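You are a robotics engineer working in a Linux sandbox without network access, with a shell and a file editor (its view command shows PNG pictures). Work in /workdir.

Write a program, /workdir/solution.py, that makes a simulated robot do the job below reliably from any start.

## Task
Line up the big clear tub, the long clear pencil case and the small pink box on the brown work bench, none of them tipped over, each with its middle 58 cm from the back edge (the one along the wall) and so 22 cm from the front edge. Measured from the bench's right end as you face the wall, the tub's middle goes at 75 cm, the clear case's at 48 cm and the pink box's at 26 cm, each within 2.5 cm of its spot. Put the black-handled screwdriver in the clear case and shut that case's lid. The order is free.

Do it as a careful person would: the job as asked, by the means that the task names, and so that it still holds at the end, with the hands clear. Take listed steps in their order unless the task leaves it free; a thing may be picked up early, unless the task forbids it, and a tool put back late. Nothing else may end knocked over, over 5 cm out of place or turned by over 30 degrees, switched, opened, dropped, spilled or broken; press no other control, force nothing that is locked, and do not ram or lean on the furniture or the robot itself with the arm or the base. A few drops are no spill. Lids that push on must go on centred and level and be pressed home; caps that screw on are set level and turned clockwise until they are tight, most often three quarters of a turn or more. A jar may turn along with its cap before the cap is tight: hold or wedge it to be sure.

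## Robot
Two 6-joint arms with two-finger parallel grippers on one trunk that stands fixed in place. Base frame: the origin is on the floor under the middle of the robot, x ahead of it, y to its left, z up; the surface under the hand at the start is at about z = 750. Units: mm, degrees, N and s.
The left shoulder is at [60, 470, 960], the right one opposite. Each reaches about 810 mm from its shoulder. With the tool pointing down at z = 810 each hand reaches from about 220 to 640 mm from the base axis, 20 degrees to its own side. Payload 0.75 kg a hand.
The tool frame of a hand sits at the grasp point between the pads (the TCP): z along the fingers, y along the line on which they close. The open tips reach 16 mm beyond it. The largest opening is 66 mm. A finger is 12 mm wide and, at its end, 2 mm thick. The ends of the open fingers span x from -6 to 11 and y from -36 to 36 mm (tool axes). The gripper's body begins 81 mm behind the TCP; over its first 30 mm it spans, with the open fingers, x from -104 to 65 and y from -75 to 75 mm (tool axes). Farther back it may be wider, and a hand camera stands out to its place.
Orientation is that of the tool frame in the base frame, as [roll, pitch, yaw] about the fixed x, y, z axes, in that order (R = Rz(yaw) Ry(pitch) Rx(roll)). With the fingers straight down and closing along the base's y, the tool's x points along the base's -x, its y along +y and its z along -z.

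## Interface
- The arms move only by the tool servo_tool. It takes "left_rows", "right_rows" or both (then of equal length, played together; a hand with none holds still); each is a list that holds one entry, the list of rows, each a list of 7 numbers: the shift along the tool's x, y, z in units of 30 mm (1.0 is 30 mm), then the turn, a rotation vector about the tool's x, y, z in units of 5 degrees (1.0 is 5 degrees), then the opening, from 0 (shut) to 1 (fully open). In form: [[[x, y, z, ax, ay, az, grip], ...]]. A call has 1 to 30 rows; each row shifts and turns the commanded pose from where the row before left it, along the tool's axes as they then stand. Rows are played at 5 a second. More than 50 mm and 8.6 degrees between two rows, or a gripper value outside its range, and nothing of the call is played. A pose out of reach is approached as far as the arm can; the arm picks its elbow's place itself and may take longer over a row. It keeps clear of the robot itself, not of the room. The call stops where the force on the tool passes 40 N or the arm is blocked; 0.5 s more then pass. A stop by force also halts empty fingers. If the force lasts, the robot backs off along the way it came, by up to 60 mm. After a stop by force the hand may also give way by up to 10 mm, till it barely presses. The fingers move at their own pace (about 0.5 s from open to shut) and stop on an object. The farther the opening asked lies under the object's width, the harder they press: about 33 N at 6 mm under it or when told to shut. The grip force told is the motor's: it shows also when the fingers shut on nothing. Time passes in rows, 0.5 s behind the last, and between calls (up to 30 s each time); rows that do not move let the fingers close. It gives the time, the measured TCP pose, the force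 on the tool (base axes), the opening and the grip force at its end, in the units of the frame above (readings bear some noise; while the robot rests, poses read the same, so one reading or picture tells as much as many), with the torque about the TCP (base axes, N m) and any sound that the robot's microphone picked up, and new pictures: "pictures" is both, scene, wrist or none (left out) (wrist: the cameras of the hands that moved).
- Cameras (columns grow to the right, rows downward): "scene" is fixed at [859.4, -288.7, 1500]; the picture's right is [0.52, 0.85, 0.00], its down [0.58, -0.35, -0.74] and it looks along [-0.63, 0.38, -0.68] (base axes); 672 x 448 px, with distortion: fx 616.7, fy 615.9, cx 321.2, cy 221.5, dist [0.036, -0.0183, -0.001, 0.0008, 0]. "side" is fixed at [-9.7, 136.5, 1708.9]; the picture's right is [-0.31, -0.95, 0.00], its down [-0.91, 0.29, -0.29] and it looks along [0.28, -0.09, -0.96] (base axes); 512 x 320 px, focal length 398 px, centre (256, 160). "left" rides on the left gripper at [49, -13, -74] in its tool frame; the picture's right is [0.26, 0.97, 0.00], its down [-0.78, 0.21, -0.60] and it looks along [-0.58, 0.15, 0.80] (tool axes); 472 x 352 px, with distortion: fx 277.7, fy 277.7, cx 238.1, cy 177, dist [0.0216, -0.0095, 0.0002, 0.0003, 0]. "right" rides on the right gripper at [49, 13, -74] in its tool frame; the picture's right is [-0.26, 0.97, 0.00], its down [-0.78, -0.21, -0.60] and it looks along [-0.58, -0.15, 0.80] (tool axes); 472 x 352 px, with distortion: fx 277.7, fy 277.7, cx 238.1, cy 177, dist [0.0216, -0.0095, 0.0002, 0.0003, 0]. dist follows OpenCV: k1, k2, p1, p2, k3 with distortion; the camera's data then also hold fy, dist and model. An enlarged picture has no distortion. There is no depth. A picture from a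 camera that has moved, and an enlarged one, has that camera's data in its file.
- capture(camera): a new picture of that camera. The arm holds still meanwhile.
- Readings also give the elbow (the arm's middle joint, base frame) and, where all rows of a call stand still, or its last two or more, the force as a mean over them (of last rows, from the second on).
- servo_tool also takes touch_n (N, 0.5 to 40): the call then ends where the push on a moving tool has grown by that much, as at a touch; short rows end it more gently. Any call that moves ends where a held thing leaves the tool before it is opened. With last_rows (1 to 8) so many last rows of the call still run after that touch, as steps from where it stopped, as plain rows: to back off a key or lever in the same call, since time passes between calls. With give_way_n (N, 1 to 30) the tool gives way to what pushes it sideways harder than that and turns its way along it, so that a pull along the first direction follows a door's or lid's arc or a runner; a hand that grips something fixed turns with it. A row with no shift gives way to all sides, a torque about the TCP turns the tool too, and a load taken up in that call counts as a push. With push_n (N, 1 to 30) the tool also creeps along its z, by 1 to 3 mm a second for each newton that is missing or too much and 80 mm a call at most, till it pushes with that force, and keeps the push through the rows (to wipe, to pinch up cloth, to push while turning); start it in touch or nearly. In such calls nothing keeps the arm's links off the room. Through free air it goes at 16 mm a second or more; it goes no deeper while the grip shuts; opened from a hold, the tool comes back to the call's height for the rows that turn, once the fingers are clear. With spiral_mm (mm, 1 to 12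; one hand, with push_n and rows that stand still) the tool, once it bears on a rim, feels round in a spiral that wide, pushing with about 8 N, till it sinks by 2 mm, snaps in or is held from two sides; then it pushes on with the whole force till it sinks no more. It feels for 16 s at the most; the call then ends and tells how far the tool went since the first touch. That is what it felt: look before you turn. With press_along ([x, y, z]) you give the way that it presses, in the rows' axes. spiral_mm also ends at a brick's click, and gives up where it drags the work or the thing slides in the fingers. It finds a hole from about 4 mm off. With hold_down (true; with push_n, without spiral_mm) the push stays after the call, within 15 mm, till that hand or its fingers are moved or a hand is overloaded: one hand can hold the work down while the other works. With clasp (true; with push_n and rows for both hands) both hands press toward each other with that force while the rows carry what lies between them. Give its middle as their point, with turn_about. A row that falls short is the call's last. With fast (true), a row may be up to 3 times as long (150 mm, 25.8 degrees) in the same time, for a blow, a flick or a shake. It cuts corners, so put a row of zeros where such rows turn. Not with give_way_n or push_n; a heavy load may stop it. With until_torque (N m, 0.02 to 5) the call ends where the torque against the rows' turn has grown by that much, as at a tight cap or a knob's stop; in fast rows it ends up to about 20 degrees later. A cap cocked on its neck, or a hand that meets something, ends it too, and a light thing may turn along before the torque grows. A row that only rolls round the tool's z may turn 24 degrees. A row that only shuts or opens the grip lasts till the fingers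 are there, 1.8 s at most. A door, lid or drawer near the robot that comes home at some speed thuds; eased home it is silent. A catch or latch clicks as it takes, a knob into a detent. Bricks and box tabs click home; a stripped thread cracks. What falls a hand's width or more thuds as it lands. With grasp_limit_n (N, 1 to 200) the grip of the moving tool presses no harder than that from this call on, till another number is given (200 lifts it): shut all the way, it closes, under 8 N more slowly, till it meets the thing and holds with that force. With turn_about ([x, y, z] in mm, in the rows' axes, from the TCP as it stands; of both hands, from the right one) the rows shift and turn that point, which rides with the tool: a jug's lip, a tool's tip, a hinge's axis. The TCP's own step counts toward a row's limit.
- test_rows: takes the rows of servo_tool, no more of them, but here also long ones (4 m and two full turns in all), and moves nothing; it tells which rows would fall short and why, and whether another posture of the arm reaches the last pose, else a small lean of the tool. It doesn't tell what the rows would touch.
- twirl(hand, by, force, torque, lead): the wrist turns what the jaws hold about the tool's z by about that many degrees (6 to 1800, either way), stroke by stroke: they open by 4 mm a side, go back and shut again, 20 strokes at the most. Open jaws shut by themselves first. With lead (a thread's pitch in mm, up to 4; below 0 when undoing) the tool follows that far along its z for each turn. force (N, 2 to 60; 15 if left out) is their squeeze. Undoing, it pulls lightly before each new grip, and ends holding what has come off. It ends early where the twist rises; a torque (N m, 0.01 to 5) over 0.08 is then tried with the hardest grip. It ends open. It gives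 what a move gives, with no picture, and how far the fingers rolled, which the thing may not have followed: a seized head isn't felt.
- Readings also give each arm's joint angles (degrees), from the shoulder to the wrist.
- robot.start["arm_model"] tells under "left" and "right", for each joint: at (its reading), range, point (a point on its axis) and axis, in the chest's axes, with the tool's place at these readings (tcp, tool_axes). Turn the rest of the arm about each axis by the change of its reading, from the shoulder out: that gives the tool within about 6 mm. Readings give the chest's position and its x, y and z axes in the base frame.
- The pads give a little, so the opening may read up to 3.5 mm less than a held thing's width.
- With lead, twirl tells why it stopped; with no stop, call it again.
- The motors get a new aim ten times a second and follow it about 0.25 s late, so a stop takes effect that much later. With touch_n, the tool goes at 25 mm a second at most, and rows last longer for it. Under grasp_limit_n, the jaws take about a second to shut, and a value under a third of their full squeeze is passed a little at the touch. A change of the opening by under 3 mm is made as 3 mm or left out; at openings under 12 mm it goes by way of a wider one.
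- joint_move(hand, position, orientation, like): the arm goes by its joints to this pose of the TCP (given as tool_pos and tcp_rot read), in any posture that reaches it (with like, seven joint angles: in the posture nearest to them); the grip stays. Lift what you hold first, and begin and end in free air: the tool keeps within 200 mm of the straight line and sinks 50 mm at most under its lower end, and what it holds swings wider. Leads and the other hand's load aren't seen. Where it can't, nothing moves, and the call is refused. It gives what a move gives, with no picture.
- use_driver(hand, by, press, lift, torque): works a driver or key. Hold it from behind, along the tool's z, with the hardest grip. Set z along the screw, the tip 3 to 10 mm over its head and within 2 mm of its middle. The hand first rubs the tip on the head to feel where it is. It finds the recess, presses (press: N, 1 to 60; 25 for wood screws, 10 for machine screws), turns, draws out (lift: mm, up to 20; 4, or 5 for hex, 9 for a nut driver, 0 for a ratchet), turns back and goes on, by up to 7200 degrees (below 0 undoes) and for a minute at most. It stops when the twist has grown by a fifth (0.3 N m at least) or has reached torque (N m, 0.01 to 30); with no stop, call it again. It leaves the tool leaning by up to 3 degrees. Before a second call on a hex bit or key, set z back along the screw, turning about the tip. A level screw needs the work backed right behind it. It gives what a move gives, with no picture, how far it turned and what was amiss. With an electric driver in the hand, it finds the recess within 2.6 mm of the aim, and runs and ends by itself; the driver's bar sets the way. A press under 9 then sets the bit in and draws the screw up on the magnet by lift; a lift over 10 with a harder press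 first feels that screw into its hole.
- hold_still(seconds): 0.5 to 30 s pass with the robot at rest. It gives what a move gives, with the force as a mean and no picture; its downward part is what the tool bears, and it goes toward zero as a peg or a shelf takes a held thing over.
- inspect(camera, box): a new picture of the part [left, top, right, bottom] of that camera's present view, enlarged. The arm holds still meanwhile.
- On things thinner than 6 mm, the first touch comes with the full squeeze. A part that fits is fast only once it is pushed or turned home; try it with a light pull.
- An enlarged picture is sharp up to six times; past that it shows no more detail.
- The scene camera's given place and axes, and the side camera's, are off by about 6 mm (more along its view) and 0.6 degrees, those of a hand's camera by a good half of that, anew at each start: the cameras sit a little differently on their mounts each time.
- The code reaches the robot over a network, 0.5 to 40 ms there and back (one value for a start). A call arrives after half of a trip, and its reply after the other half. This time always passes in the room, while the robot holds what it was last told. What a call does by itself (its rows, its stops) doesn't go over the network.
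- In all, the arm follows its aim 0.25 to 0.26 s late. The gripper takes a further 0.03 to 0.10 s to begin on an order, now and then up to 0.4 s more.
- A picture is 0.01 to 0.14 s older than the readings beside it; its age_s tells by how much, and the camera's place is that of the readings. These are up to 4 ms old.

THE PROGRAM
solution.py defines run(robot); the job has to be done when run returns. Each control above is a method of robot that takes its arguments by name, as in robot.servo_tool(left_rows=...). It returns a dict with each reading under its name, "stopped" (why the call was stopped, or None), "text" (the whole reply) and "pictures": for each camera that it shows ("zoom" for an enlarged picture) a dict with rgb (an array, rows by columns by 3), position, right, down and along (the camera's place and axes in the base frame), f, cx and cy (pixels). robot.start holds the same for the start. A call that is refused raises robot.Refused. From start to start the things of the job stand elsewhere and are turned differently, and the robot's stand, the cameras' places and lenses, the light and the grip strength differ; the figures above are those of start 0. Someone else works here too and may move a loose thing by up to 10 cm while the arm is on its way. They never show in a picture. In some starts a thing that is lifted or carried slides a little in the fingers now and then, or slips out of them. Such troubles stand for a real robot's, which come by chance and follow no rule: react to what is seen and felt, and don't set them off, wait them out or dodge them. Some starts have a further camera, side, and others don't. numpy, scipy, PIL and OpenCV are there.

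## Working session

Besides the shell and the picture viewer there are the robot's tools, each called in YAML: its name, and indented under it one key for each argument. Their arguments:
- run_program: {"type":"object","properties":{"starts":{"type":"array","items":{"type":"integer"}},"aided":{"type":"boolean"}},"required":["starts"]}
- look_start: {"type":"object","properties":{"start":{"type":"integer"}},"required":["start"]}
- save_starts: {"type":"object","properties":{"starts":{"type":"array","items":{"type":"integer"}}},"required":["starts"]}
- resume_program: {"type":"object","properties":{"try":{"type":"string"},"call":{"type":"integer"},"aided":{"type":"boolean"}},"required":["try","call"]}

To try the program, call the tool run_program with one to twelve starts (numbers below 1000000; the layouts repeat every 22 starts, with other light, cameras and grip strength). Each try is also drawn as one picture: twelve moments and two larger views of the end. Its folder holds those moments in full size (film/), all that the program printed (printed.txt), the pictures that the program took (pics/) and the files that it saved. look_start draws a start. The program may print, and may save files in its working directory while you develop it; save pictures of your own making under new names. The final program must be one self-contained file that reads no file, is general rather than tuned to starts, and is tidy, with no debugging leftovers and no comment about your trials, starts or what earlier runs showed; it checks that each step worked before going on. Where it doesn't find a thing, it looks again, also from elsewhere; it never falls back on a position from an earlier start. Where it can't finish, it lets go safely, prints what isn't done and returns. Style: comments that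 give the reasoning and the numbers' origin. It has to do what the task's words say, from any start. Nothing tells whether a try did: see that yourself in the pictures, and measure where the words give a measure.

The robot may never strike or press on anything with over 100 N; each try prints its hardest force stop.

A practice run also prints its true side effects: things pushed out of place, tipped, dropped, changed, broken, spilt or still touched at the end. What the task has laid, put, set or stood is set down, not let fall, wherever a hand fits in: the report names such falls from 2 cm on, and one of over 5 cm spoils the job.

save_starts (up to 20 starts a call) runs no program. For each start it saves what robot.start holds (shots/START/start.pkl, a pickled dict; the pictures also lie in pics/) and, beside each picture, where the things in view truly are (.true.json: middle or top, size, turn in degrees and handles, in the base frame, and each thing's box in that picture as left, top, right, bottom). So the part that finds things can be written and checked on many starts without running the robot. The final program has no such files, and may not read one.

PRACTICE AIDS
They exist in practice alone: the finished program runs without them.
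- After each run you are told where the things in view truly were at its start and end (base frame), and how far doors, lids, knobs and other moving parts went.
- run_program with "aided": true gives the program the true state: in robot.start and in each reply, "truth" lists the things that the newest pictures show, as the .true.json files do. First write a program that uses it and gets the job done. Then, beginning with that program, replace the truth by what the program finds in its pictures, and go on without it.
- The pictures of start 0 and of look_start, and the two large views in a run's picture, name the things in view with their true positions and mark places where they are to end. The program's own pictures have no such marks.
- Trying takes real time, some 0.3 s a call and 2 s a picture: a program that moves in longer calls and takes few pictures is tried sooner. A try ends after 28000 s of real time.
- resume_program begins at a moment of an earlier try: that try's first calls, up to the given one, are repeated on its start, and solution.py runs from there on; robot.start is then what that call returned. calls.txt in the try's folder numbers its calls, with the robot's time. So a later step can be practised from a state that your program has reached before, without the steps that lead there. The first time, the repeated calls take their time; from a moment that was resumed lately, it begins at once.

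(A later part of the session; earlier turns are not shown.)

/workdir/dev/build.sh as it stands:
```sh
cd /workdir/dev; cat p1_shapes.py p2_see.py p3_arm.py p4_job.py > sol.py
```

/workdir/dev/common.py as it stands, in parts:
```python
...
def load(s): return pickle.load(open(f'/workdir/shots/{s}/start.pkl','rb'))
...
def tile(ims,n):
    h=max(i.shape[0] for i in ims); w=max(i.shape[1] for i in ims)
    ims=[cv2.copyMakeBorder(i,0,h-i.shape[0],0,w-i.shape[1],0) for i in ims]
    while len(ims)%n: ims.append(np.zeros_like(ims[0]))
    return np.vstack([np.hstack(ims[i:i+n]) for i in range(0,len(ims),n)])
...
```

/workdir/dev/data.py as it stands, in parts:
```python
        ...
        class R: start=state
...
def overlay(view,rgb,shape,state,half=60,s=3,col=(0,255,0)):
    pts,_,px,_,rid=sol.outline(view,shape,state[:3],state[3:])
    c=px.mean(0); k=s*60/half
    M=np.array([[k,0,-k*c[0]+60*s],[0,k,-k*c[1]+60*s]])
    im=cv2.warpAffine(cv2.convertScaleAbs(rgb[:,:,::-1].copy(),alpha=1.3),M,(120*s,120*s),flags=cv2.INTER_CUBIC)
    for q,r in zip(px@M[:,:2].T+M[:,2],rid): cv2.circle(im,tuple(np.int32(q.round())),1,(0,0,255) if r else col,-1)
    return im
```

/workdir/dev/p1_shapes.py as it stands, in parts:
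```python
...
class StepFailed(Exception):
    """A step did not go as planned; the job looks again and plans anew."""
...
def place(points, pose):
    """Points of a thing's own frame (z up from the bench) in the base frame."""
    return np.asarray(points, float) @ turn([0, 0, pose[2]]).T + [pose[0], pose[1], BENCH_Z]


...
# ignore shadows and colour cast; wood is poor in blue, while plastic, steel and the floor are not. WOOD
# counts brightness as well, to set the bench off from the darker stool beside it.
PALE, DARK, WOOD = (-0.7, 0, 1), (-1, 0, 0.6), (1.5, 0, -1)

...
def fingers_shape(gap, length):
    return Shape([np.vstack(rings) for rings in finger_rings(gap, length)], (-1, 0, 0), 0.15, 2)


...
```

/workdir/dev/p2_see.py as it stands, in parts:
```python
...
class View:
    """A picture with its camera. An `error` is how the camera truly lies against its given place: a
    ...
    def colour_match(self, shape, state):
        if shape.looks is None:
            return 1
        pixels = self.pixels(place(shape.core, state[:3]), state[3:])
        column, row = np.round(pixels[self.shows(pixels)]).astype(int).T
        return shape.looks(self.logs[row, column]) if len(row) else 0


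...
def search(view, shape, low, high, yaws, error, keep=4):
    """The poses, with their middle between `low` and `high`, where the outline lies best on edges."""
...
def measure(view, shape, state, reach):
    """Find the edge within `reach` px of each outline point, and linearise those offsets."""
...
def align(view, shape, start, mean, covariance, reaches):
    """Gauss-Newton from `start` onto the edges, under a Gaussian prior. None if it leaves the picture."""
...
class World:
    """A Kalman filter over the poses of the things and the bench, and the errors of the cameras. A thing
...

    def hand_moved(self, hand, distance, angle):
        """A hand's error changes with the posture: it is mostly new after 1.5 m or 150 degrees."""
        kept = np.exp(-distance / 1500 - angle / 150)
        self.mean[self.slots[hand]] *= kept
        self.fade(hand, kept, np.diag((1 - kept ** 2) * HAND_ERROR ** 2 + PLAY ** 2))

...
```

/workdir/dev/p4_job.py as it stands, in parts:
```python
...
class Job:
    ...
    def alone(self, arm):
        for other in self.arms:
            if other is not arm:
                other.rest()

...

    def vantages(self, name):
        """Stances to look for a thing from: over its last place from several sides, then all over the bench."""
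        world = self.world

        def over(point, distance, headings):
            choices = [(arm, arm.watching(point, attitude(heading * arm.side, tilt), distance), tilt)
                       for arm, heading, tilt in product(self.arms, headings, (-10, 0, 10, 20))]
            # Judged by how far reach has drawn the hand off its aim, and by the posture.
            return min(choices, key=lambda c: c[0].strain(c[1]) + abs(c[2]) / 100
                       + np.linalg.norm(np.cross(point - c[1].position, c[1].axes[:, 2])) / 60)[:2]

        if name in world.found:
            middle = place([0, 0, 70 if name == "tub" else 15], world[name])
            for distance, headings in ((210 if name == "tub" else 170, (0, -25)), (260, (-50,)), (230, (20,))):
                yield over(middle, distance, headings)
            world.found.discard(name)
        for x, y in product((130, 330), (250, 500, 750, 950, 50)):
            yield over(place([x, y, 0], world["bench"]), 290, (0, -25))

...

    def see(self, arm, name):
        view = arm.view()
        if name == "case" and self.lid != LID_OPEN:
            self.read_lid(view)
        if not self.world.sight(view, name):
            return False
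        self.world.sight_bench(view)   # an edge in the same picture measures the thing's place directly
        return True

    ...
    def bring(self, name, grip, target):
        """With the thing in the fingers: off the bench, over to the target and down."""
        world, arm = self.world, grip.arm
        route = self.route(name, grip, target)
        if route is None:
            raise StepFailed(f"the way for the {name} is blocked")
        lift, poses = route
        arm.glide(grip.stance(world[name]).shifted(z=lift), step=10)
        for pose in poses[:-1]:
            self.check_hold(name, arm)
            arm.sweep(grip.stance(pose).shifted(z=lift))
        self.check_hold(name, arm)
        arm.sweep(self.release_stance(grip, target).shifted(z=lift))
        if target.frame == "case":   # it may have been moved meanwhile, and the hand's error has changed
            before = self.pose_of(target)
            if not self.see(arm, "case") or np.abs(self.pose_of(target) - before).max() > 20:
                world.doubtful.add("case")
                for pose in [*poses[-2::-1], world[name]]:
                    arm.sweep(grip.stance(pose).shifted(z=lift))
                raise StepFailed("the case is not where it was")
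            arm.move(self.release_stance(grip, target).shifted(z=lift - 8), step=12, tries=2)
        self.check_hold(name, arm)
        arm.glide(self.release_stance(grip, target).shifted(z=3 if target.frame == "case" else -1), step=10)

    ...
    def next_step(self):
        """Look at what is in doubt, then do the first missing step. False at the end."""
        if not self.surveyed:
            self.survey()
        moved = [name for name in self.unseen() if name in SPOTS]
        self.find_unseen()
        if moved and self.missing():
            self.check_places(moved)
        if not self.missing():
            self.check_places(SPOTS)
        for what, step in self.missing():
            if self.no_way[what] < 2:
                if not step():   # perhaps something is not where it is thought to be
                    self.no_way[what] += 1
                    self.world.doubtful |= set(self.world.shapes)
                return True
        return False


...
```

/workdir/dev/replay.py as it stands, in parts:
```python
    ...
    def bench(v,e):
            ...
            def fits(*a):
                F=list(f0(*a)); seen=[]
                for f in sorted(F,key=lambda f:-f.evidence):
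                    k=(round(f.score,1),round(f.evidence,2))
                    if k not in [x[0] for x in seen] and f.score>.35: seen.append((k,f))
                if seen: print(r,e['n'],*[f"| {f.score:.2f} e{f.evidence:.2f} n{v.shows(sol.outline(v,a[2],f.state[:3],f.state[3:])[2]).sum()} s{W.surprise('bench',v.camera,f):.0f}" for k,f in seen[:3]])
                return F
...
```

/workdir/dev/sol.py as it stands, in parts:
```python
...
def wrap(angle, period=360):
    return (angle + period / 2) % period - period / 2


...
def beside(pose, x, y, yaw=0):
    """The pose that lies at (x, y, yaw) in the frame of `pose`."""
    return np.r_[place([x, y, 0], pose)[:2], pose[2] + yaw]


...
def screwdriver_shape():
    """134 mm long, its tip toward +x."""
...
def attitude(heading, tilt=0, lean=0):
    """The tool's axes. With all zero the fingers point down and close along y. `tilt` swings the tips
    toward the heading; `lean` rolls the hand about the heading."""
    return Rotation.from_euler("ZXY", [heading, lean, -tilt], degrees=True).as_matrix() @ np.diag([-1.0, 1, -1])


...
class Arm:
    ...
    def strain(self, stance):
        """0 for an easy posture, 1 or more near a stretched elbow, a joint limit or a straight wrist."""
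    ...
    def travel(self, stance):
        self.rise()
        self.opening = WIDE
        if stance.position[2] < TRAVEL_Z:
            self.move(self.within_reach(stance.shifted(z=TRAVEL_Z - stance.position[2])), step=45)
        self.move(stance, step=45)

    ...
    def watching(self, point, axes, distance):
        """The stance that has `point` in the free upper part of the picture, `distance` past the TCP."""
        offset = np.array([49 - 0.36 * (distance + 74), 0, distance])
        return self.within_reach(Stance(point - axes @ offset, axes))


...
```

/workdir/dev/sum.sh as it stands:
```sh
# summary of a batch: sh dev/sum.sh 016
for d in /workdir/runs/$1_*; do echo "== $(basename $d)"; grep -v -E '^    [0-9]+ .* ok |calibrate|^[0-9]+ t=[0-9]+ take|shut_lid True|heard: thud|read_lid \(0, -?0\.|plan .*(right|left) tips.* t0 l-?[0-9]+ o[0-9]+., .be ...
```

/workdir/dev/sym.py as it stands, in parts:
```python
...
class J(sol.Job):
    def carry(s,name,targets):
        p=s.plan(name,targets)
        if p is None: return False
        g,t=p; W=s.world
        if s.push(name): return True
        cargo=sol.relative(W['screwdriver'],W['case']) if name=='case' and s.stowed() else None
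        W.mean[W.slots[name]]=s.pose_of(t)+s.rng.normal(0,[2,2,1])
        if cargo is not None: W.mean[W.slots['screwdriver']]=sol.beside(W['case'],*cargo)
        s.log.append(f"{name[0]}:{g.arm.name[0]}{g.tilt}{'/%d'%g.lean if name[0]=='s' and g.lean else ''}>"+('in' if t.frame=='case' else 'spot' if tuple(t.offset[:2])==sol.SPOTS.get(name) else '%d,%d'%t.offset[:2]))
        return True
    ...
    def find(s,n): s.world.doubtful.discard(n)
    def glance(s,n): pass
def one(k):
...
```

View /tmp/a.png

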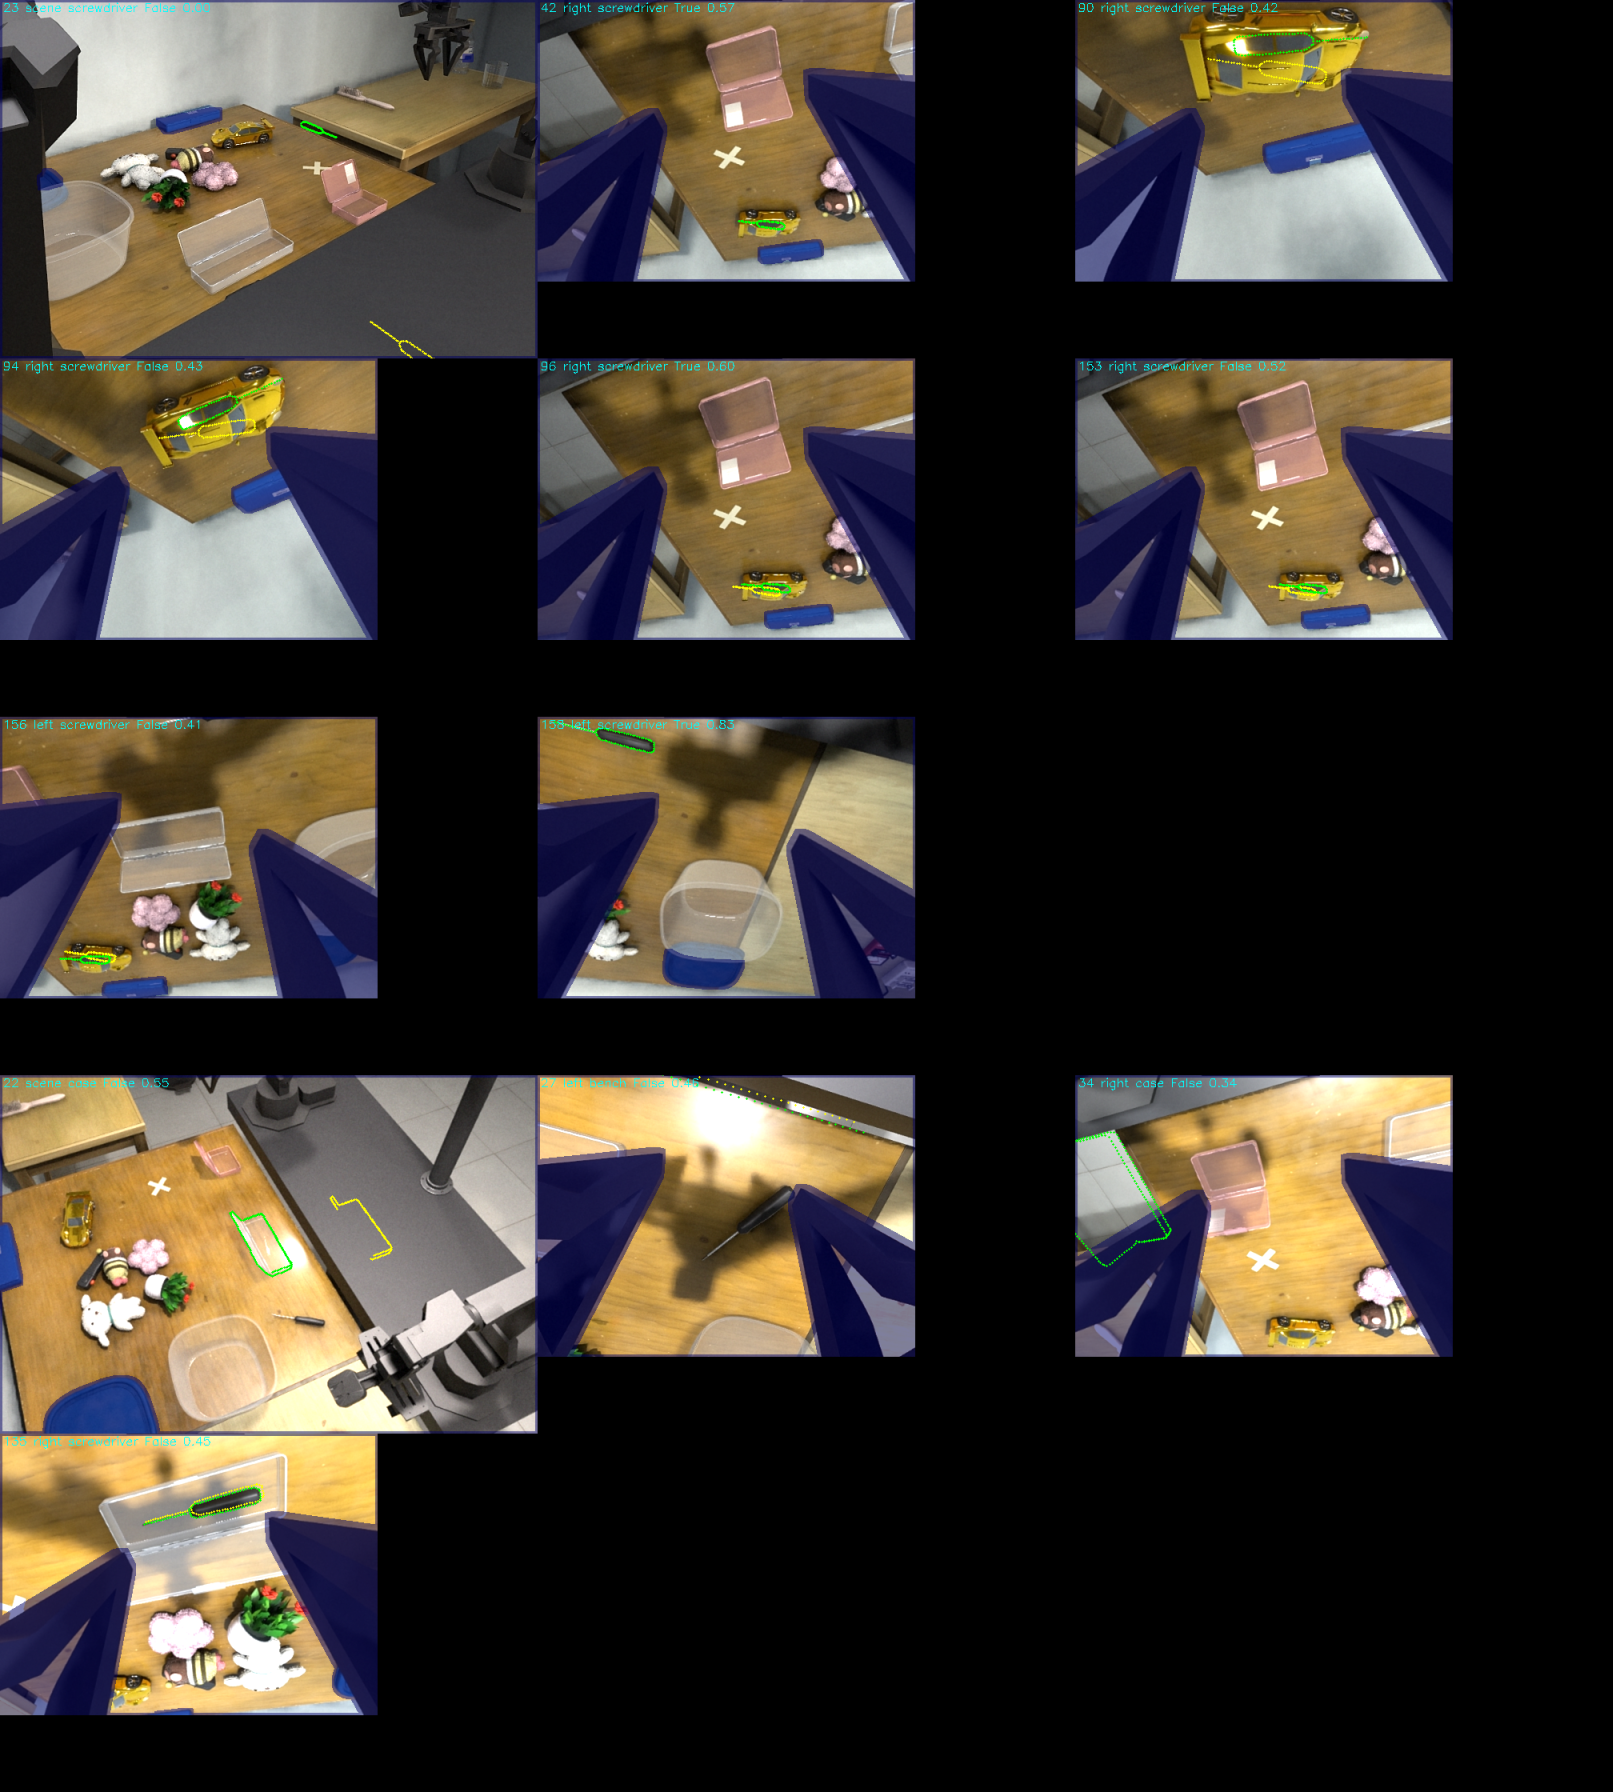

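```bash
cd /workdir/dev; cat > incase.py <<'E'
from data import *
out=[];ims=[]
for d in sorted(glob.glob('/workdir/runs/0[12][0-9]_*')):
    try: L=pickle.load(open(d+'/log.pkl','rb'))
    except Exception: continue
    if int(d.split('/')[-1][:3])<16 or not isinstance(L,list): continue
    c=None
    for e in L:
        if e['name']=='case' and e['truth'] is not None: c=e['truth']
        if e['name']=='screwdriver' and c is not None and e['truth'] is not None and np.linalg.norm((e['truth']-c)[:2])<35 and e['state'] is not None:
            v=sol.View(e['camera'],e['picture'],e['eye'],e['axes'],e['pivot']); v.usable=np.unpackbits(e['usable'])[:v.usable.size].reshape(v.usable.shape).astype(bool)
            sh=sol.screwdriver_shape(); f=sol.measure(v,sh,e['state'],3); col=v.colour_match(sh,e['state'])
            sh.ridges=(); g=sol.measure(v,sh,e['state'],3)
            out.append((round(f.score,2),round(g.score,2),round(col,2),d.split('/')[-1],e['n']))
            ims.append((f.score,overlay(v,e['picture']['rgb'],sh,e['state'],half=90,s=2)))
out.sort(); print(len(out)); print(*out[:12],sep='\n'); print([o[0] for o in out[12:]])
ims.sort(key=lambda a:a[0]); cv2.imwrite('/tmp/a.png',tile([i for _,i in ims[:12]],6))
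E
python incase.py
```

```text
40
(np.float64(0.41), np.float64(0.69), np.float64(1.0), '020_start12', 97)
(np.float64(0.45), np.float64(0.7), np.float64(1.0), '026_start99999', 135)
(np.float64(0.57), np.float64(0.52), np.float64(1.0), '022_start17', 143)
(np.float64(0.57), np.float64(0.59), np.float64(0.97), '020_start4', 184)
(np.float64(0.6), np.float64(0.56), np.float64(0.91), '026_start659', 136)
(np.float64(0.6), np.float64(0.61), np.float64(0.82), '026_start99999', 137)
(np.float64(0.6), np.float64(0.66), np.float64(1.0), '020_start3', 129)
(np.float64(0.61), np.float64(0.58), np.float64(1.0), '020_start12', 142)
(np.float64(0.62), np.float64(0.65), np.float64(1.0), '018_start2', 126)
(np.float64(0.63), np.float64(0.6), np.float64(1.0), '022_start17', 103)
(np.float64(0.63), np.float64(0.69), np.float64(1.0), '020_start13', 135)
(np.float64(0.64), np.float64(0.61), np.float64(1.0), '018_start5', 133)
[np.float64(0.64), np.float64(0.64), np.float64(0.64), np.float64(0.65), np.float64(0.66), np.float64(0.66), np.float64(0.66), np.float64(0.66), np.float64(0.69), np.float64(0.69), np.float64(0.7), np.float64(0.7), np.float64(0.71), np.float64(0.71), np.float64(0.72), np.float64(0.73), np.float64(0.74), np.float64(0.74), np.float64(0.74), np.float64(0.75), np.float64(0.77), np.float64(0.77), np.float64(0.77), np.float64(0.78), np.float64(0.78), np.float64(0.78), np.float64(0.78), np.float64(0.8)]
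```

View /tmp/a.png

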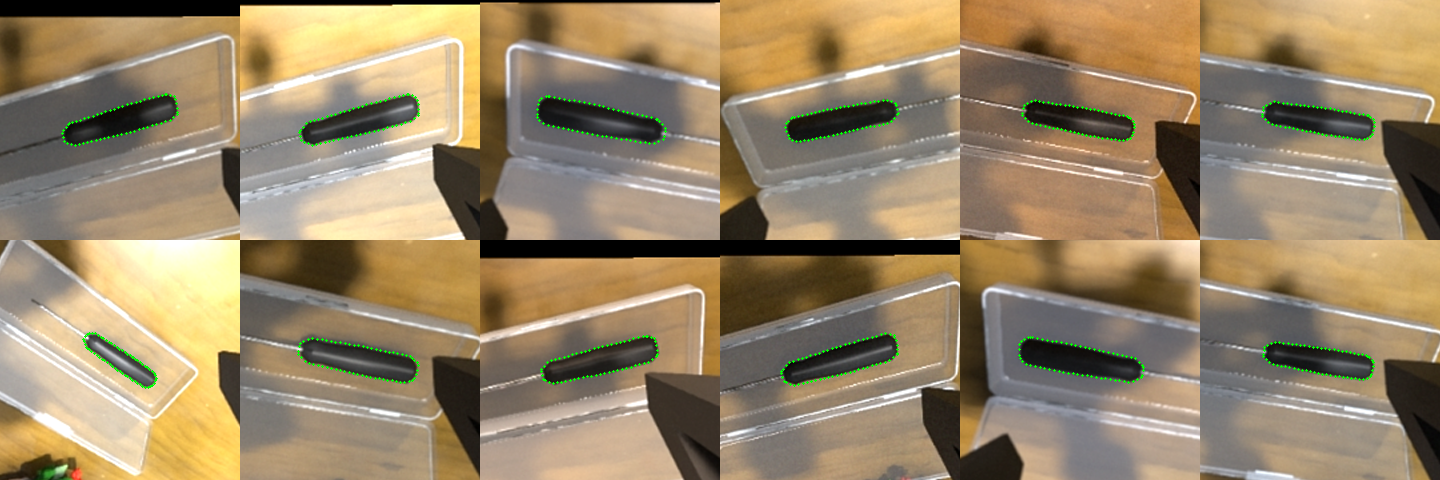

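```bash
cd /workdir/dev; python - <<'E'
from data import *
out=[]
for d in sorted(glob.glob('/workdir/runs/0[12][0-9]_*')):
    if int(d.split('/')[-1][:3])<16: continue
    try: L=pickle.load(open(d+'/log.pkl','rb'))
    except Exception: continue
    c=None
    for e in L:
        if e['name']=='case' and e['truth'] is not None: c=e['truth']
        if e['name']=='screwdriver' and c is not None and e['truth'] is not None and np.linalg.norm((e['truth']-c)[:2])<35 and e['state'] is not None:
            v=sol.View(e['camera'],e['picture'],e['eye'],e['axes'],e['pivot']); v.usable=np.unpackbits(e['usable'])[:v.usable.size].reshape(v.usable.shape).astype(bool)
            r=[]
            for tint in ((-1,0,.6),(-1,0,.3),(-1,0,0)):
                sh=sol.screwdriver_shape(); sh.tint=tint; st=e['state']; cov=np.diag(np.r_[15,15,10,[.5]*3,[1]*3]**2)
                f=sol.align(v,sh,st,st,cov,(5,4,3,3)); fl=np.r_[sol.beside(st[:3],-58,0,180),st[3:]]; g=sol.align(v,sh,fl,fl,cov,(8,6,5,4,3,3))
                r+=[f.score,g.evidence/f.evidence]
            out.append(r)
out=np.array(out); np.set_printoptions(precision=2,suppress=True,linewidth=150)
print(np.percentile(out,[0,5,25,50,75,95,100],axis=0))
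E
```

```text
[[0.41 0.46 0.47 0.46 0.49 0.46]
 [0.57 0.46 0.66 0.47 0.67 0.48]
 [0.64 0.49 0.72 0.5  0.75 0.5 ]
 [0.68 0.56 0.78 0.58 0.81 0.59]
 [0.74 0.88 0.84 0.86 0.86 0.86]
 [0.78 0.99 0.87 0.92 0.9  0.91]
 [0.8  1.   0.91 0.97 0.94 0.97]]
```

```bash
cd /workdir/dev; cat > sdtint.py <<'E'
# screwdriver on wood: true evidence against best false evidence, per tint
from data import *
from multiprocessing import Pool
cv2.setNumThreads(1)
items=[]
for d in sorted(glob.glob('/workdir/runs/02[0246]_*')):
    L=pickle.load(open(d+'/log.pkl','rb')); c=None
    tb=next(e['truth'] for e in L if e['name']=='bench' and e['truth'] is not None)
    for e in L:
        if e['name']=='case' and e['truth'] is not None: c=e['truth']
        if e['name']=='screwdriver' and e['truth'] is not None and not(c is not None and np.linalg.norm((e['truth']-c)[:2])<35): items.append((d.split('/')[-1],e,tb))
def one(k):
    d,e,tb=items[k]; r=[]
    v=sol.View(e['camera'],e['picture'],e['eye'],e['axes'],e['pivot']); v.usable=np.unpackbits(e['usable'])[:v.usable.size].reshape(v.usable.shape).astype(bool)
    for tint in ((-1,0,.6),(-1,0,.35)):
        W=sol.World(); sh=W.shapes['screwdriver']; sh.tint=tint; W.mean[W.slots[v.camera]]=e['prior'][0][0][3:]; W.mean[W.slots['screwdriver']]=e['truth']
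        t=e['truth']; area=sol.WORK_AREA if v.camera in('scene','side') or not e['prior'][1] else (t[:2]-130,t[:2]+130)
        F=[f for f in W.fits(v,'screwdriver',sh,sol.search(v,sh,*area,np.arange(0,360,8),W[v.camera])) if f.state[0]-tb[0]>5]
        good=lambda f:np.linalg.norm((f.state[:2]-t[:2]))<30 and abs(sol.wrap(f.state[2]-t[2]))<20
        r+=[max([f.evidence for f in F if good(f)],default=0),max([f.evidence for f in F if not good(f)],default=0)]
    return r
if __name__=='__main__':
    with Pool(2) as P: R=np.array(P.map(one,range(len(items))))
    np.set_printoptions(precision=2,suppress=True,linewidth=150); print(len(R))
    for cams in(('scene','side'),('left','right')):
        m=np.array([e['camera'] in cams for _,e,_ in items]); A=R[m]
        for j in (0,2): print(cams,j,'n',m.sum(),'right',((A[:,j]>.56)&(A[:,j]>A[:,j+1])).sum(),'wrong',((A[:,j+1]>.56)&(A[:,j]<A[:,j+1])).sum(),'true pct',np.percentile(A[:,j],[15,30,50]),'false pct',np.percentile(A[:,j+1],[50,80,95]))
    for (d,e,_),r in zip(items,R):
        if (r[1]>max(.56,r[0])) or (r[3]>max(.56,r[2])): print(d,e['n'],e['camera'],r)
E
time python sdtint.py
```

```text
186
('scene', 'side') 0 n 40 right 33 wrong 1 true pct [0.39 0.68 0.74] false pct [0.42 0.51 0.68]
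('scene', 'side') 2 n 40 right 28 wrong 0 true pct [0.   0.65 0.82] false pct [0.45 0.52 0.72]
('left', 'right') 0 n 146 right 104 wrong 6 true pct [0.   0.58 0.66] false pct [0.39 0.55 0.61]
('left', 'right') 2 n 146 right 101 wrong 2 true pct [0.   0.56 0.67] false pct [0.39 0.56 0.66]
020_start4 42 right [0.   0.58 0.   0.55]
024_start41 24 side [0.35 0.59 0.41 0.  ]
026_start54321 42 right [0.   0.57 0.   0.53]
026_start54321 96 right [0.   0.59 0.   0.55]
026_start54321 115 right [0.   0.6  0.   0.58]
026_start54321 134 right [0.   0.57 0.   0.55]
026_start659 41 left [0.55 0.6  0.6  0.65]
real	4m55.419s
user	9m24.710s
sys	0m0.740s
```

```bash
cd /workdir/dev; cat > ed.py <<'E'
def edit(p,*pairs):
    s=open(p).read()
    for a,b in pairs:
        assert s.count(a)==1,(a,s.count(a)); s=s.replace(a,b)
    open(p,'w').write(s)
def between(p,a,b,new):
    s=open(p).read(); i=s.index(a); j=s.index(b,i); open(p,'w').write(s[:i]+new+s[j:])
E
python - <<'E'
from ed import *
between('p4_job.py','    def vantages(','    def see(','''    def look_at(self, name, point, distance, headings, tilts):
        """Look for a thing at a point, with the hand that gets there in the easiest posture."""
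        def cost(choice):
            arm, tilt, stance = choice
            off_aim = np.linalg.norm(np.cross(point - stance.position, stance.axes[:, 2]))   # for want of reach
            return arm.strain(stance) + abs(tilt) / 100 + off_aim / 60

        arm, _, stance = min(((arm, tilt, arm.watching(point, attitude(heading * arm.side, tilt), distance))
                              for arm, heading, tilt in product(self.arms, headings, tilts)), key=cost)
        self.alone(arm)
        arm.travel(stance)
        return self.see(arm, name)

    def confirm(self, name):
        """Look at the place where a thing should be, from close by and from up to three sides."""
        middle = place([0, 0, 70 if name == "tub" else 15], self.world[name])
        return any(self.look_at(name, middle, distance, headings, (-10, 0, 10, 20)) for distance, headings in
                   ((210 if name == "tub" else 170, (0, -25)), (260, (-50,)), (230, (20,))))

    def find(self, name):
        """Where it was, else all over the bench. From afar any dark streak may pass for the screwdriver,
        so a match counts only once it is confirmed."""
        world = self.world
        if name in world.found and self.confirm(name):
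            return
        for (x, tilt), y in product(((100, -20), (260, 0)), (250, 450, 650, 850, 80)):
            world.forget(name)
            if self.look_at(name, place([x, y, 0], world["bench"]), 290, (0, -25), (tilt,)) and self.confirm(name):
                return
        world.forget(name)
        raise StepFailed(f"the {name} was not found")

''')
edit('p2_see.py',
('''    def hand_moved(self''','''    def forget(self, name):
        self.found.discard(name)
        self.doubtful.add(name)

    def hand_moved(self'''))
edit('p1_shapes.py',
('''# counts brightness as well, to set the bench off from the darker stool beside it.
PALE, DARK, WOOD = (-0.7, 0, 1), (-1, 0, 0.6), (1.5, 0, -1)''','''# counts brightness as well, to set the bench off from the darker stool beside it; BLACK counts nothing else.
PALE, DARK, WOOD, BLACK = (-0.7, 0, 1), (-1, 0, 0.6), (1.5, 0, -1), (-1, 0, 0)'''),
("(-1, 0, 0), 0.15, 2)","BLACK, 0.15, 2)"))
edit('p4_job.py',
('''            world.doubtful.add("case")

    def carry''','''            world.doubtful.add("case")
            world.shapes[name].tint = BLACK   # the case's floor is as grey as the handle

    def carry'''),
('''                if not step():   # perhaps something is not where it is thought to be
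                    self.no_way[what] += 1''','''                if step():
                    self.no_way.clear()
                else:   # perhaps something is not where it is thought to be
                    self.no_way[what] += 1'''))
E
sh build.sh; sed -i 's/    def glance(s,n): pass/    def glance(s,n): pass/; s/def carry(s,name,targets):/def carry(s,name,targets,to_spot=False):/; s/tuple(t.offset\[:2\])==sol.SPOTS.get(name)/to_spot/' sym.py; python sym.py 0 44
```

```text
bad 0 of 44
```

run_program:
  starts: [54321,99999,883,10007]
  aided: true

```text
start 54321: the program ran to its end; ended at 340 s after 287 calls; force stops 0; side effects: none; picture: runs/027_start54321/film.png
truly, at the start (base frame, mm): clear pencil case middle [307.0, 47.0, 760.0], turned -90.0 degrees; work bench top [580.0, 160.0, 750.0], turned -90.0 degrees; screwdriver middle [239.0, 71.0, 758.0], turned -91.0 degrees; clear pencil case top [307.0, 47.0, 752.0], turned -90.0 degrees; clear pencil case lid middle [359.0, 47.0, 799.0], turned to 115.0 degrees (shut 0.0, open 115.0); storage tub middle [510.0, 291.0, 802.0], turned 4.0 degrees; pink box middle [288.0, -258.0, 761.0], turned -90.0 degrees; pink box lid middle [347.0, -258.0, 805.0], turned to 115.0 degrees (shut 0.0, open 115.0); plush flower middle [592.0, -99.0, 768.0]; artificial plant middle [583.0, 34.0, 781.0], turned -129.0 degrees
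truly, at the end (base frame, mm): clear pencil case middle [400.0, -16.0, 760.0], turned -91.0 degrees; work bench top [580.0, 160.0, 750.0], turned -90.0 degrees; screwdriver middle [403.0, -20.0, 760.0], turned -92.0 degrees; clear pencil case top [401.0, -16.0, 752.0], turned -91.0 degrees; clear pencil case lid middle [398.0, -16.0, 776.0], turned to -0.0 degrees (shut 0.0, open 115.0); storage tub middle [398.0, 247.0, 802.0], turned 1.0 degrees; pink box middle [401.0, -238.0, 761.0], turned -90.0 degrees; pink box lid middle [460.0, -238.0, 805.0], turned to 115.0 degrees (shut 0.0, open 115.0)
truly, parts that move: clear pencil case lid turns from 0 (shut) to 115 (open) degrees: 115 at the start, -0 to 115 on the way, -0 at the end; pink box lid turns from 0 (shut) to 115 (open) degrees: 115 at the start, 114.8 to 115 on the way, 115 at the end; rear wheels turns from 0 (shut) to 360 (open) degrees: 0 at the start, 0 to 0 on the way, 0 at the end; drive stick turns from 0 (shut) to 25 (open) degrees: -0 at the start, -0 to -0 on the way, -0 at the end; front wheels turns from 0 (shut) to 360 (open) degrees: 0 at the start, 0 to 0 on the way, 0 at the end; light button slides from 0 (shut) to 3 (open) mm: -0 at the start, -0 to -0 on the way, -0 at the end

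start 99999: the program ran to its end; ended at 301 s after 258 calls; force stops 0; side effects: none; picture: runs/027_start99999/film.png
truly, at the start (base frame, mm): clear pencil case middle [285.0, -55.0, 760.0], turned -90.0 degrees; work bench top [580.0, 110.0, 750.0], turned -90.0 degrees; screwdriver middle [310.0, 183.0, 758.0], turned -35.0 degrees; clear pencil case top [286.0, -55.0, 752.0], turned -90.0 degrees; clear pencil case lid middle [338.0, -55.0, 799.0], turned to 115.0 degrees (shut 0.0, open 115.0); storage tub middle [535.0, 250.0, 802.0], turned 84.0 degrees; pink box middle [276.0, -391.0, 761.0], turned -90.0 degrees; pink box lid middle [335.0, -391.0, 805.0], turned to 115.0 degrees (shut 0.0, open 115.0); plush flower middle [592.0, -149.0, 768.0]; artificial plant middle [583.0, -16.0, 781.0], turned -129.0 degrees; striped plush pig middle [684.0, -151.0, 776.0]; drive stick middle [712.0, -204.0, 787.0], turned to -0.0 degrees (shut 0.0, open 25.0); remote control middle [740.0, -171.0, 761.0], turned -136.0 degrees; light button middle [754.0, -132.0, 764.0], slid to -0.0 (shut 0.0, open 3.0); plush puppy middle [740.0, -19.0, 768.0]; radio car middle [739.0, -347.0, 777.0], turned 72.0 degrees
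truly, at the end (base frame, mm): clear pencil case middle [392.0, -69.0, 760.0], turned -92.0 degrees; work bench top [580.0, 110.0, 750.0], turned -90.0 degrees; screwdriver middle [394.0, -63.0, 760.0], turned -92.0 degrees; clear pencil case top [393.0, -69.0, 752.0], turned -92.0 degrees; clear pencil case lid middle [390.0, -68.0, 776.0], turned to -0.0 degrees (shut 0.0, open 115.0); storage tub middle [393.0, 199.0, 802.0], turned 92.0 degrees; pink box middle [398.0, -289.0, 761.0], turned -90.0 degrees; pink box lid middle [456.0, -288.0, 805.0], turned to 114.9 degrees (shut 0.0, open 115.0)
truly, parts that move: clear pencil case lid turns from 0 (shut) to 115 (open) degrees: 115 at the start, -0 to 115 on the way, -0 at the end; pink box lid turns from 0 (shut) to 115 (open) degrees: 115 at the start, 114.7 to 115 on the way, 114.9 at the end; drive stick turns from 0 (shut) to 25 (open) degrees: -0 at the start, -0 to -0 on the way, -0 at the end; light button slides from 0 (shut) to 3 (open) mm: -0 at the start, -0 to -0 on the way, -0 at the end; rear wheels turns from 0 (shut) to 360 (open) degrees: 0 at the start, 0 to 0 on the way, 0 at the end; front wheels turns from 0 (shut) to 360 (open) degrees: 0 at the start, 0 to 0 on the way, 0 at the end

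start 883: the program ran to its end; ended at 305 s after 263 calls; force stops 0; side effects: none; picture: runs/027_start883/film.png
truly, at the start (base frame, mm): clear pencil case middle [307.0, 47.0, 760.0], turned -90.0 degrees; work bench top [580.0, 160.0, 750.0], turned -90.0 degrees; screwdriver middle [239.0, 71.0, 758.0], turned -91.0 degrees; clear pencil case top [307.0, 47.0, 752.0], turned -90.0 degrees; clear pencil case lid middle [359.0, 47.0, 799.0], turned to 115.0 degrees (shut 0.0, open 115.0); storage tub middle [510.0, 291.0, 802.0], turned 4.0 degrees; pink box middle [289.0, -258.0, 761.0], turned -90.0 degrees; pink box lid middle [347.0, -258.0, 805.0], turned to 115.0 degrees (shut 0.0, open 115.0); artificial plant middle [583.0, 34.0, 781.0], turned -129.0 degrees; plush flower middle [592.0, -99.0, 768.0]
truly, at the end (base frame, mm): clear pencil case middle [390.0, -15.0, 760.0], turned -91.0 degrees; work bench top [580.0, 160.0, 750.0], turned -90.0 degrees; screwdriver middle [394.0, -21.0, 760.0], turned -91.0 degrees; clear pencil case top [391.0, -15.0, 752.0], turned -91.0 degrees; clear pencil case lid middle [388.0, -15.0, 776.0], turned to -0.0 degrees (shut 0.0, open 115.0); storage tub middle [393.0, 245.0, 802.0], turned -1.0 degrees; pink box middle [401.0, -238.0, 761.0], turned -90.0 degrees; pink box lid middle [459.0, -239.0, 805.0], turned to 115.0 degrees (shut 0.0, open 115.0)
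truly, parts that move: clear pencil case lid turns from 0 (shut) to 115 (open) degrees: 115 at the start, -0 to 115 on the way, -0 at the end; pink box lid turns from 0 (shut) to 115 (open) degrees: 115 at the start, 115 to 115 on the way, 115 at the end; rear wheels turns from 0 (shut) to 360 (open) degrees: 0 at the start, 0 to 0 on the way, 0 at the end; drive stick turns from 0 (shut) to 25 (open) degrees: -0 at the start, -0 to -0 on the way, -0 at the end; front wheels turns from 0 (shut) to 360 (open) degrees: 0 at the start, 0 to 0 on the way, 0 at the end; light button slides from 0 (shut) to 3 (open) mm: -0 at the start, -0 to -0 on the way, -0 at the end

start 10007: the program ran to its end; ended at 322 s after 276 calls; force stops 0; side effects: none; picture: runs/027_start10007/film.png
truly, at the start (base frame, mm): clear pencil case middle [332.0, -49.0, 760.0], turned -90.0 degrees; work bench top [630.0, 110.0, 750.0], turned -90.0 degrees; screwdriver middle [247.0, 183.0, 758.0], turned 87.0 degrees; clear pencil case top [333.0, -49.0, 752.0], turned -90.0 degrees; clear pencil case lid middle [385.0, -49.0, 799.0], turned to 115.0 degrees (shut 0.0, open 115.0); storage tub middle [567.0, 265.0, 802.0], turned 2.0 degrees; pink box middle [343.0, -246.0, 761.0], turned -90.0 degrees; pink box lid middle [402.0, -246.0, 805.0], turned to 115.0 degrees (shut 0.0, open 115.0); plush flower middle [642.0, -149.0, 768.0]; artificial plant middle [633.0, -16.0, 781.0], turned -129.0 degrees
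truly, at the end (base frame, mm): clear pencil case middle [445.0, -78.0, 760.0], turned -94.0 degrees; work bench top [630.0, 110.0, 750.0], turned -90.0 degrees; screwdriver middle [447.0, -58.0, 760.0], turned -95.0 degrees; clear pencil case top [446.0, -78.0, 752.0], turned -94.0 degrees; clear pencil case lid middle [443.0, -78.0, 776.0], turned to -0.0 degrees (shut 0.0, open 115.0); storage tub middle [445.0, 201.0, 802.0], turned 2.0 degrees; pink box middle [444.0, -293.0, 761.0], turned -91.0 degrees; pink box lid middle [502.0, -294.0, 805.0], turned to 115.0 degrees (shut 0.0, open 115.0)
truly, parts that move: clear pencil case lid turns from 0 (shut) to 115 (open) degrees: 115 at the start, -0 to 115 on the way, -0 at the end; pink box lid turns from 0 (shut) to 115 (open) degrees: 115 at the start, 114.9 to 115 on the way, 115 at the end; drive stick turns from 0 (shut) to 25 (open) degrees: -0 at the start, -0 to -0 on the way, -0 at the end; rear wheels turns from 0 (shut) to 360 (open) degrees: 0 at the start, 0 to 0 on the way, 0 at the end; front wheels turns from 0 (shut) to 360 (open) degrees: 0 at the start, 0 to 0 on the way, 0 at the end
```

```bash
cd /workdir; sh dev/sum.sh 027 30 | grep -v "^real"
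```

```text
== 027_start10007
43 plan case right tips[0 -96 6] h0 t0 l0 o36 bench [224 480 0] 4s
85 plan screwdriver left tips[-20 0 7] h0 t27 l14 o32 case [1 0 -90] 2s
    237 scene pink b NO 0.44 e0.44 d[1 -3 -1]  
    273 scene pink b NO 0.47 e0.46 d[1 -3 -1]  
Done.
END {case: [-5 -8] pink: [-6 -3] tub: [-5 1]} sd [1 20 -91] lid -0.0 115.0
== 027_start54321
    23 scene screwd NO 0.00 e0.00 d[-239 -71 91]  5s
    28 left bench NO 0.41 e0.43 d[0 -1 1]  
    42 right screwd NO 0.41 e0.42 d[-239 -71 91]  
49 plan case left tips[0 96 6] h0 t0 l0 o36 bench [224 480 0] 1s
87 plan screwdriver left tips[-20 0 0] h0 t0 l0 o44 case [1 0 -90] 1s
    246 left tub NO 0.61 e0.51 d[61 -6 -6]  
Trouble: the tub is not where it was
Done.
END {case: [0 4] pink: [1 2] tub: [-2 -3]} sd [3 -4 -91] lid -0.0 115.0
== 027_start883
    23 scene bench NO 0.30 e0.31 d[-5 -6 4]  
    23 scene pink b NO 0.28 e0.28 d[-289 258 0]  8s
    25 left bench NO 0.04 e0.11 d[-5 -6 4]  
    28 left bench NO 0.04 e0.10 d[-5 -6 4]  
44 plan case left tips[0 96 6] h0 t0 l0 o36 bench [224 480 0] 1s
82 plan screwdriver left tips[-20 0 0] h0 t0 l0 o44 case [1 0 -90] 1s
      [99] left hand : row 1 row 1: the arm would meet the robots body; short by 3.0 mm and 0.0 degrees
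Done.
END {case: [-10 5] pink: [1 2] tub: [-7 -5]} sd [4 -6 -90] lid -0.0 115.0
== 027_start99999
43 plan case right tips[0 -96 6] h0 t0 l0 o36 bench [224 480 0] 4s
79 plan screwdriver left tips[-20 0 1] h0 t10 l0 o44 case [1 10 -90] 1s
Done.
END {case: [-8 1] pink: [-2 1] tub: [-7 -1]} sd [2 6 -90] lid -0.0 114.9
```

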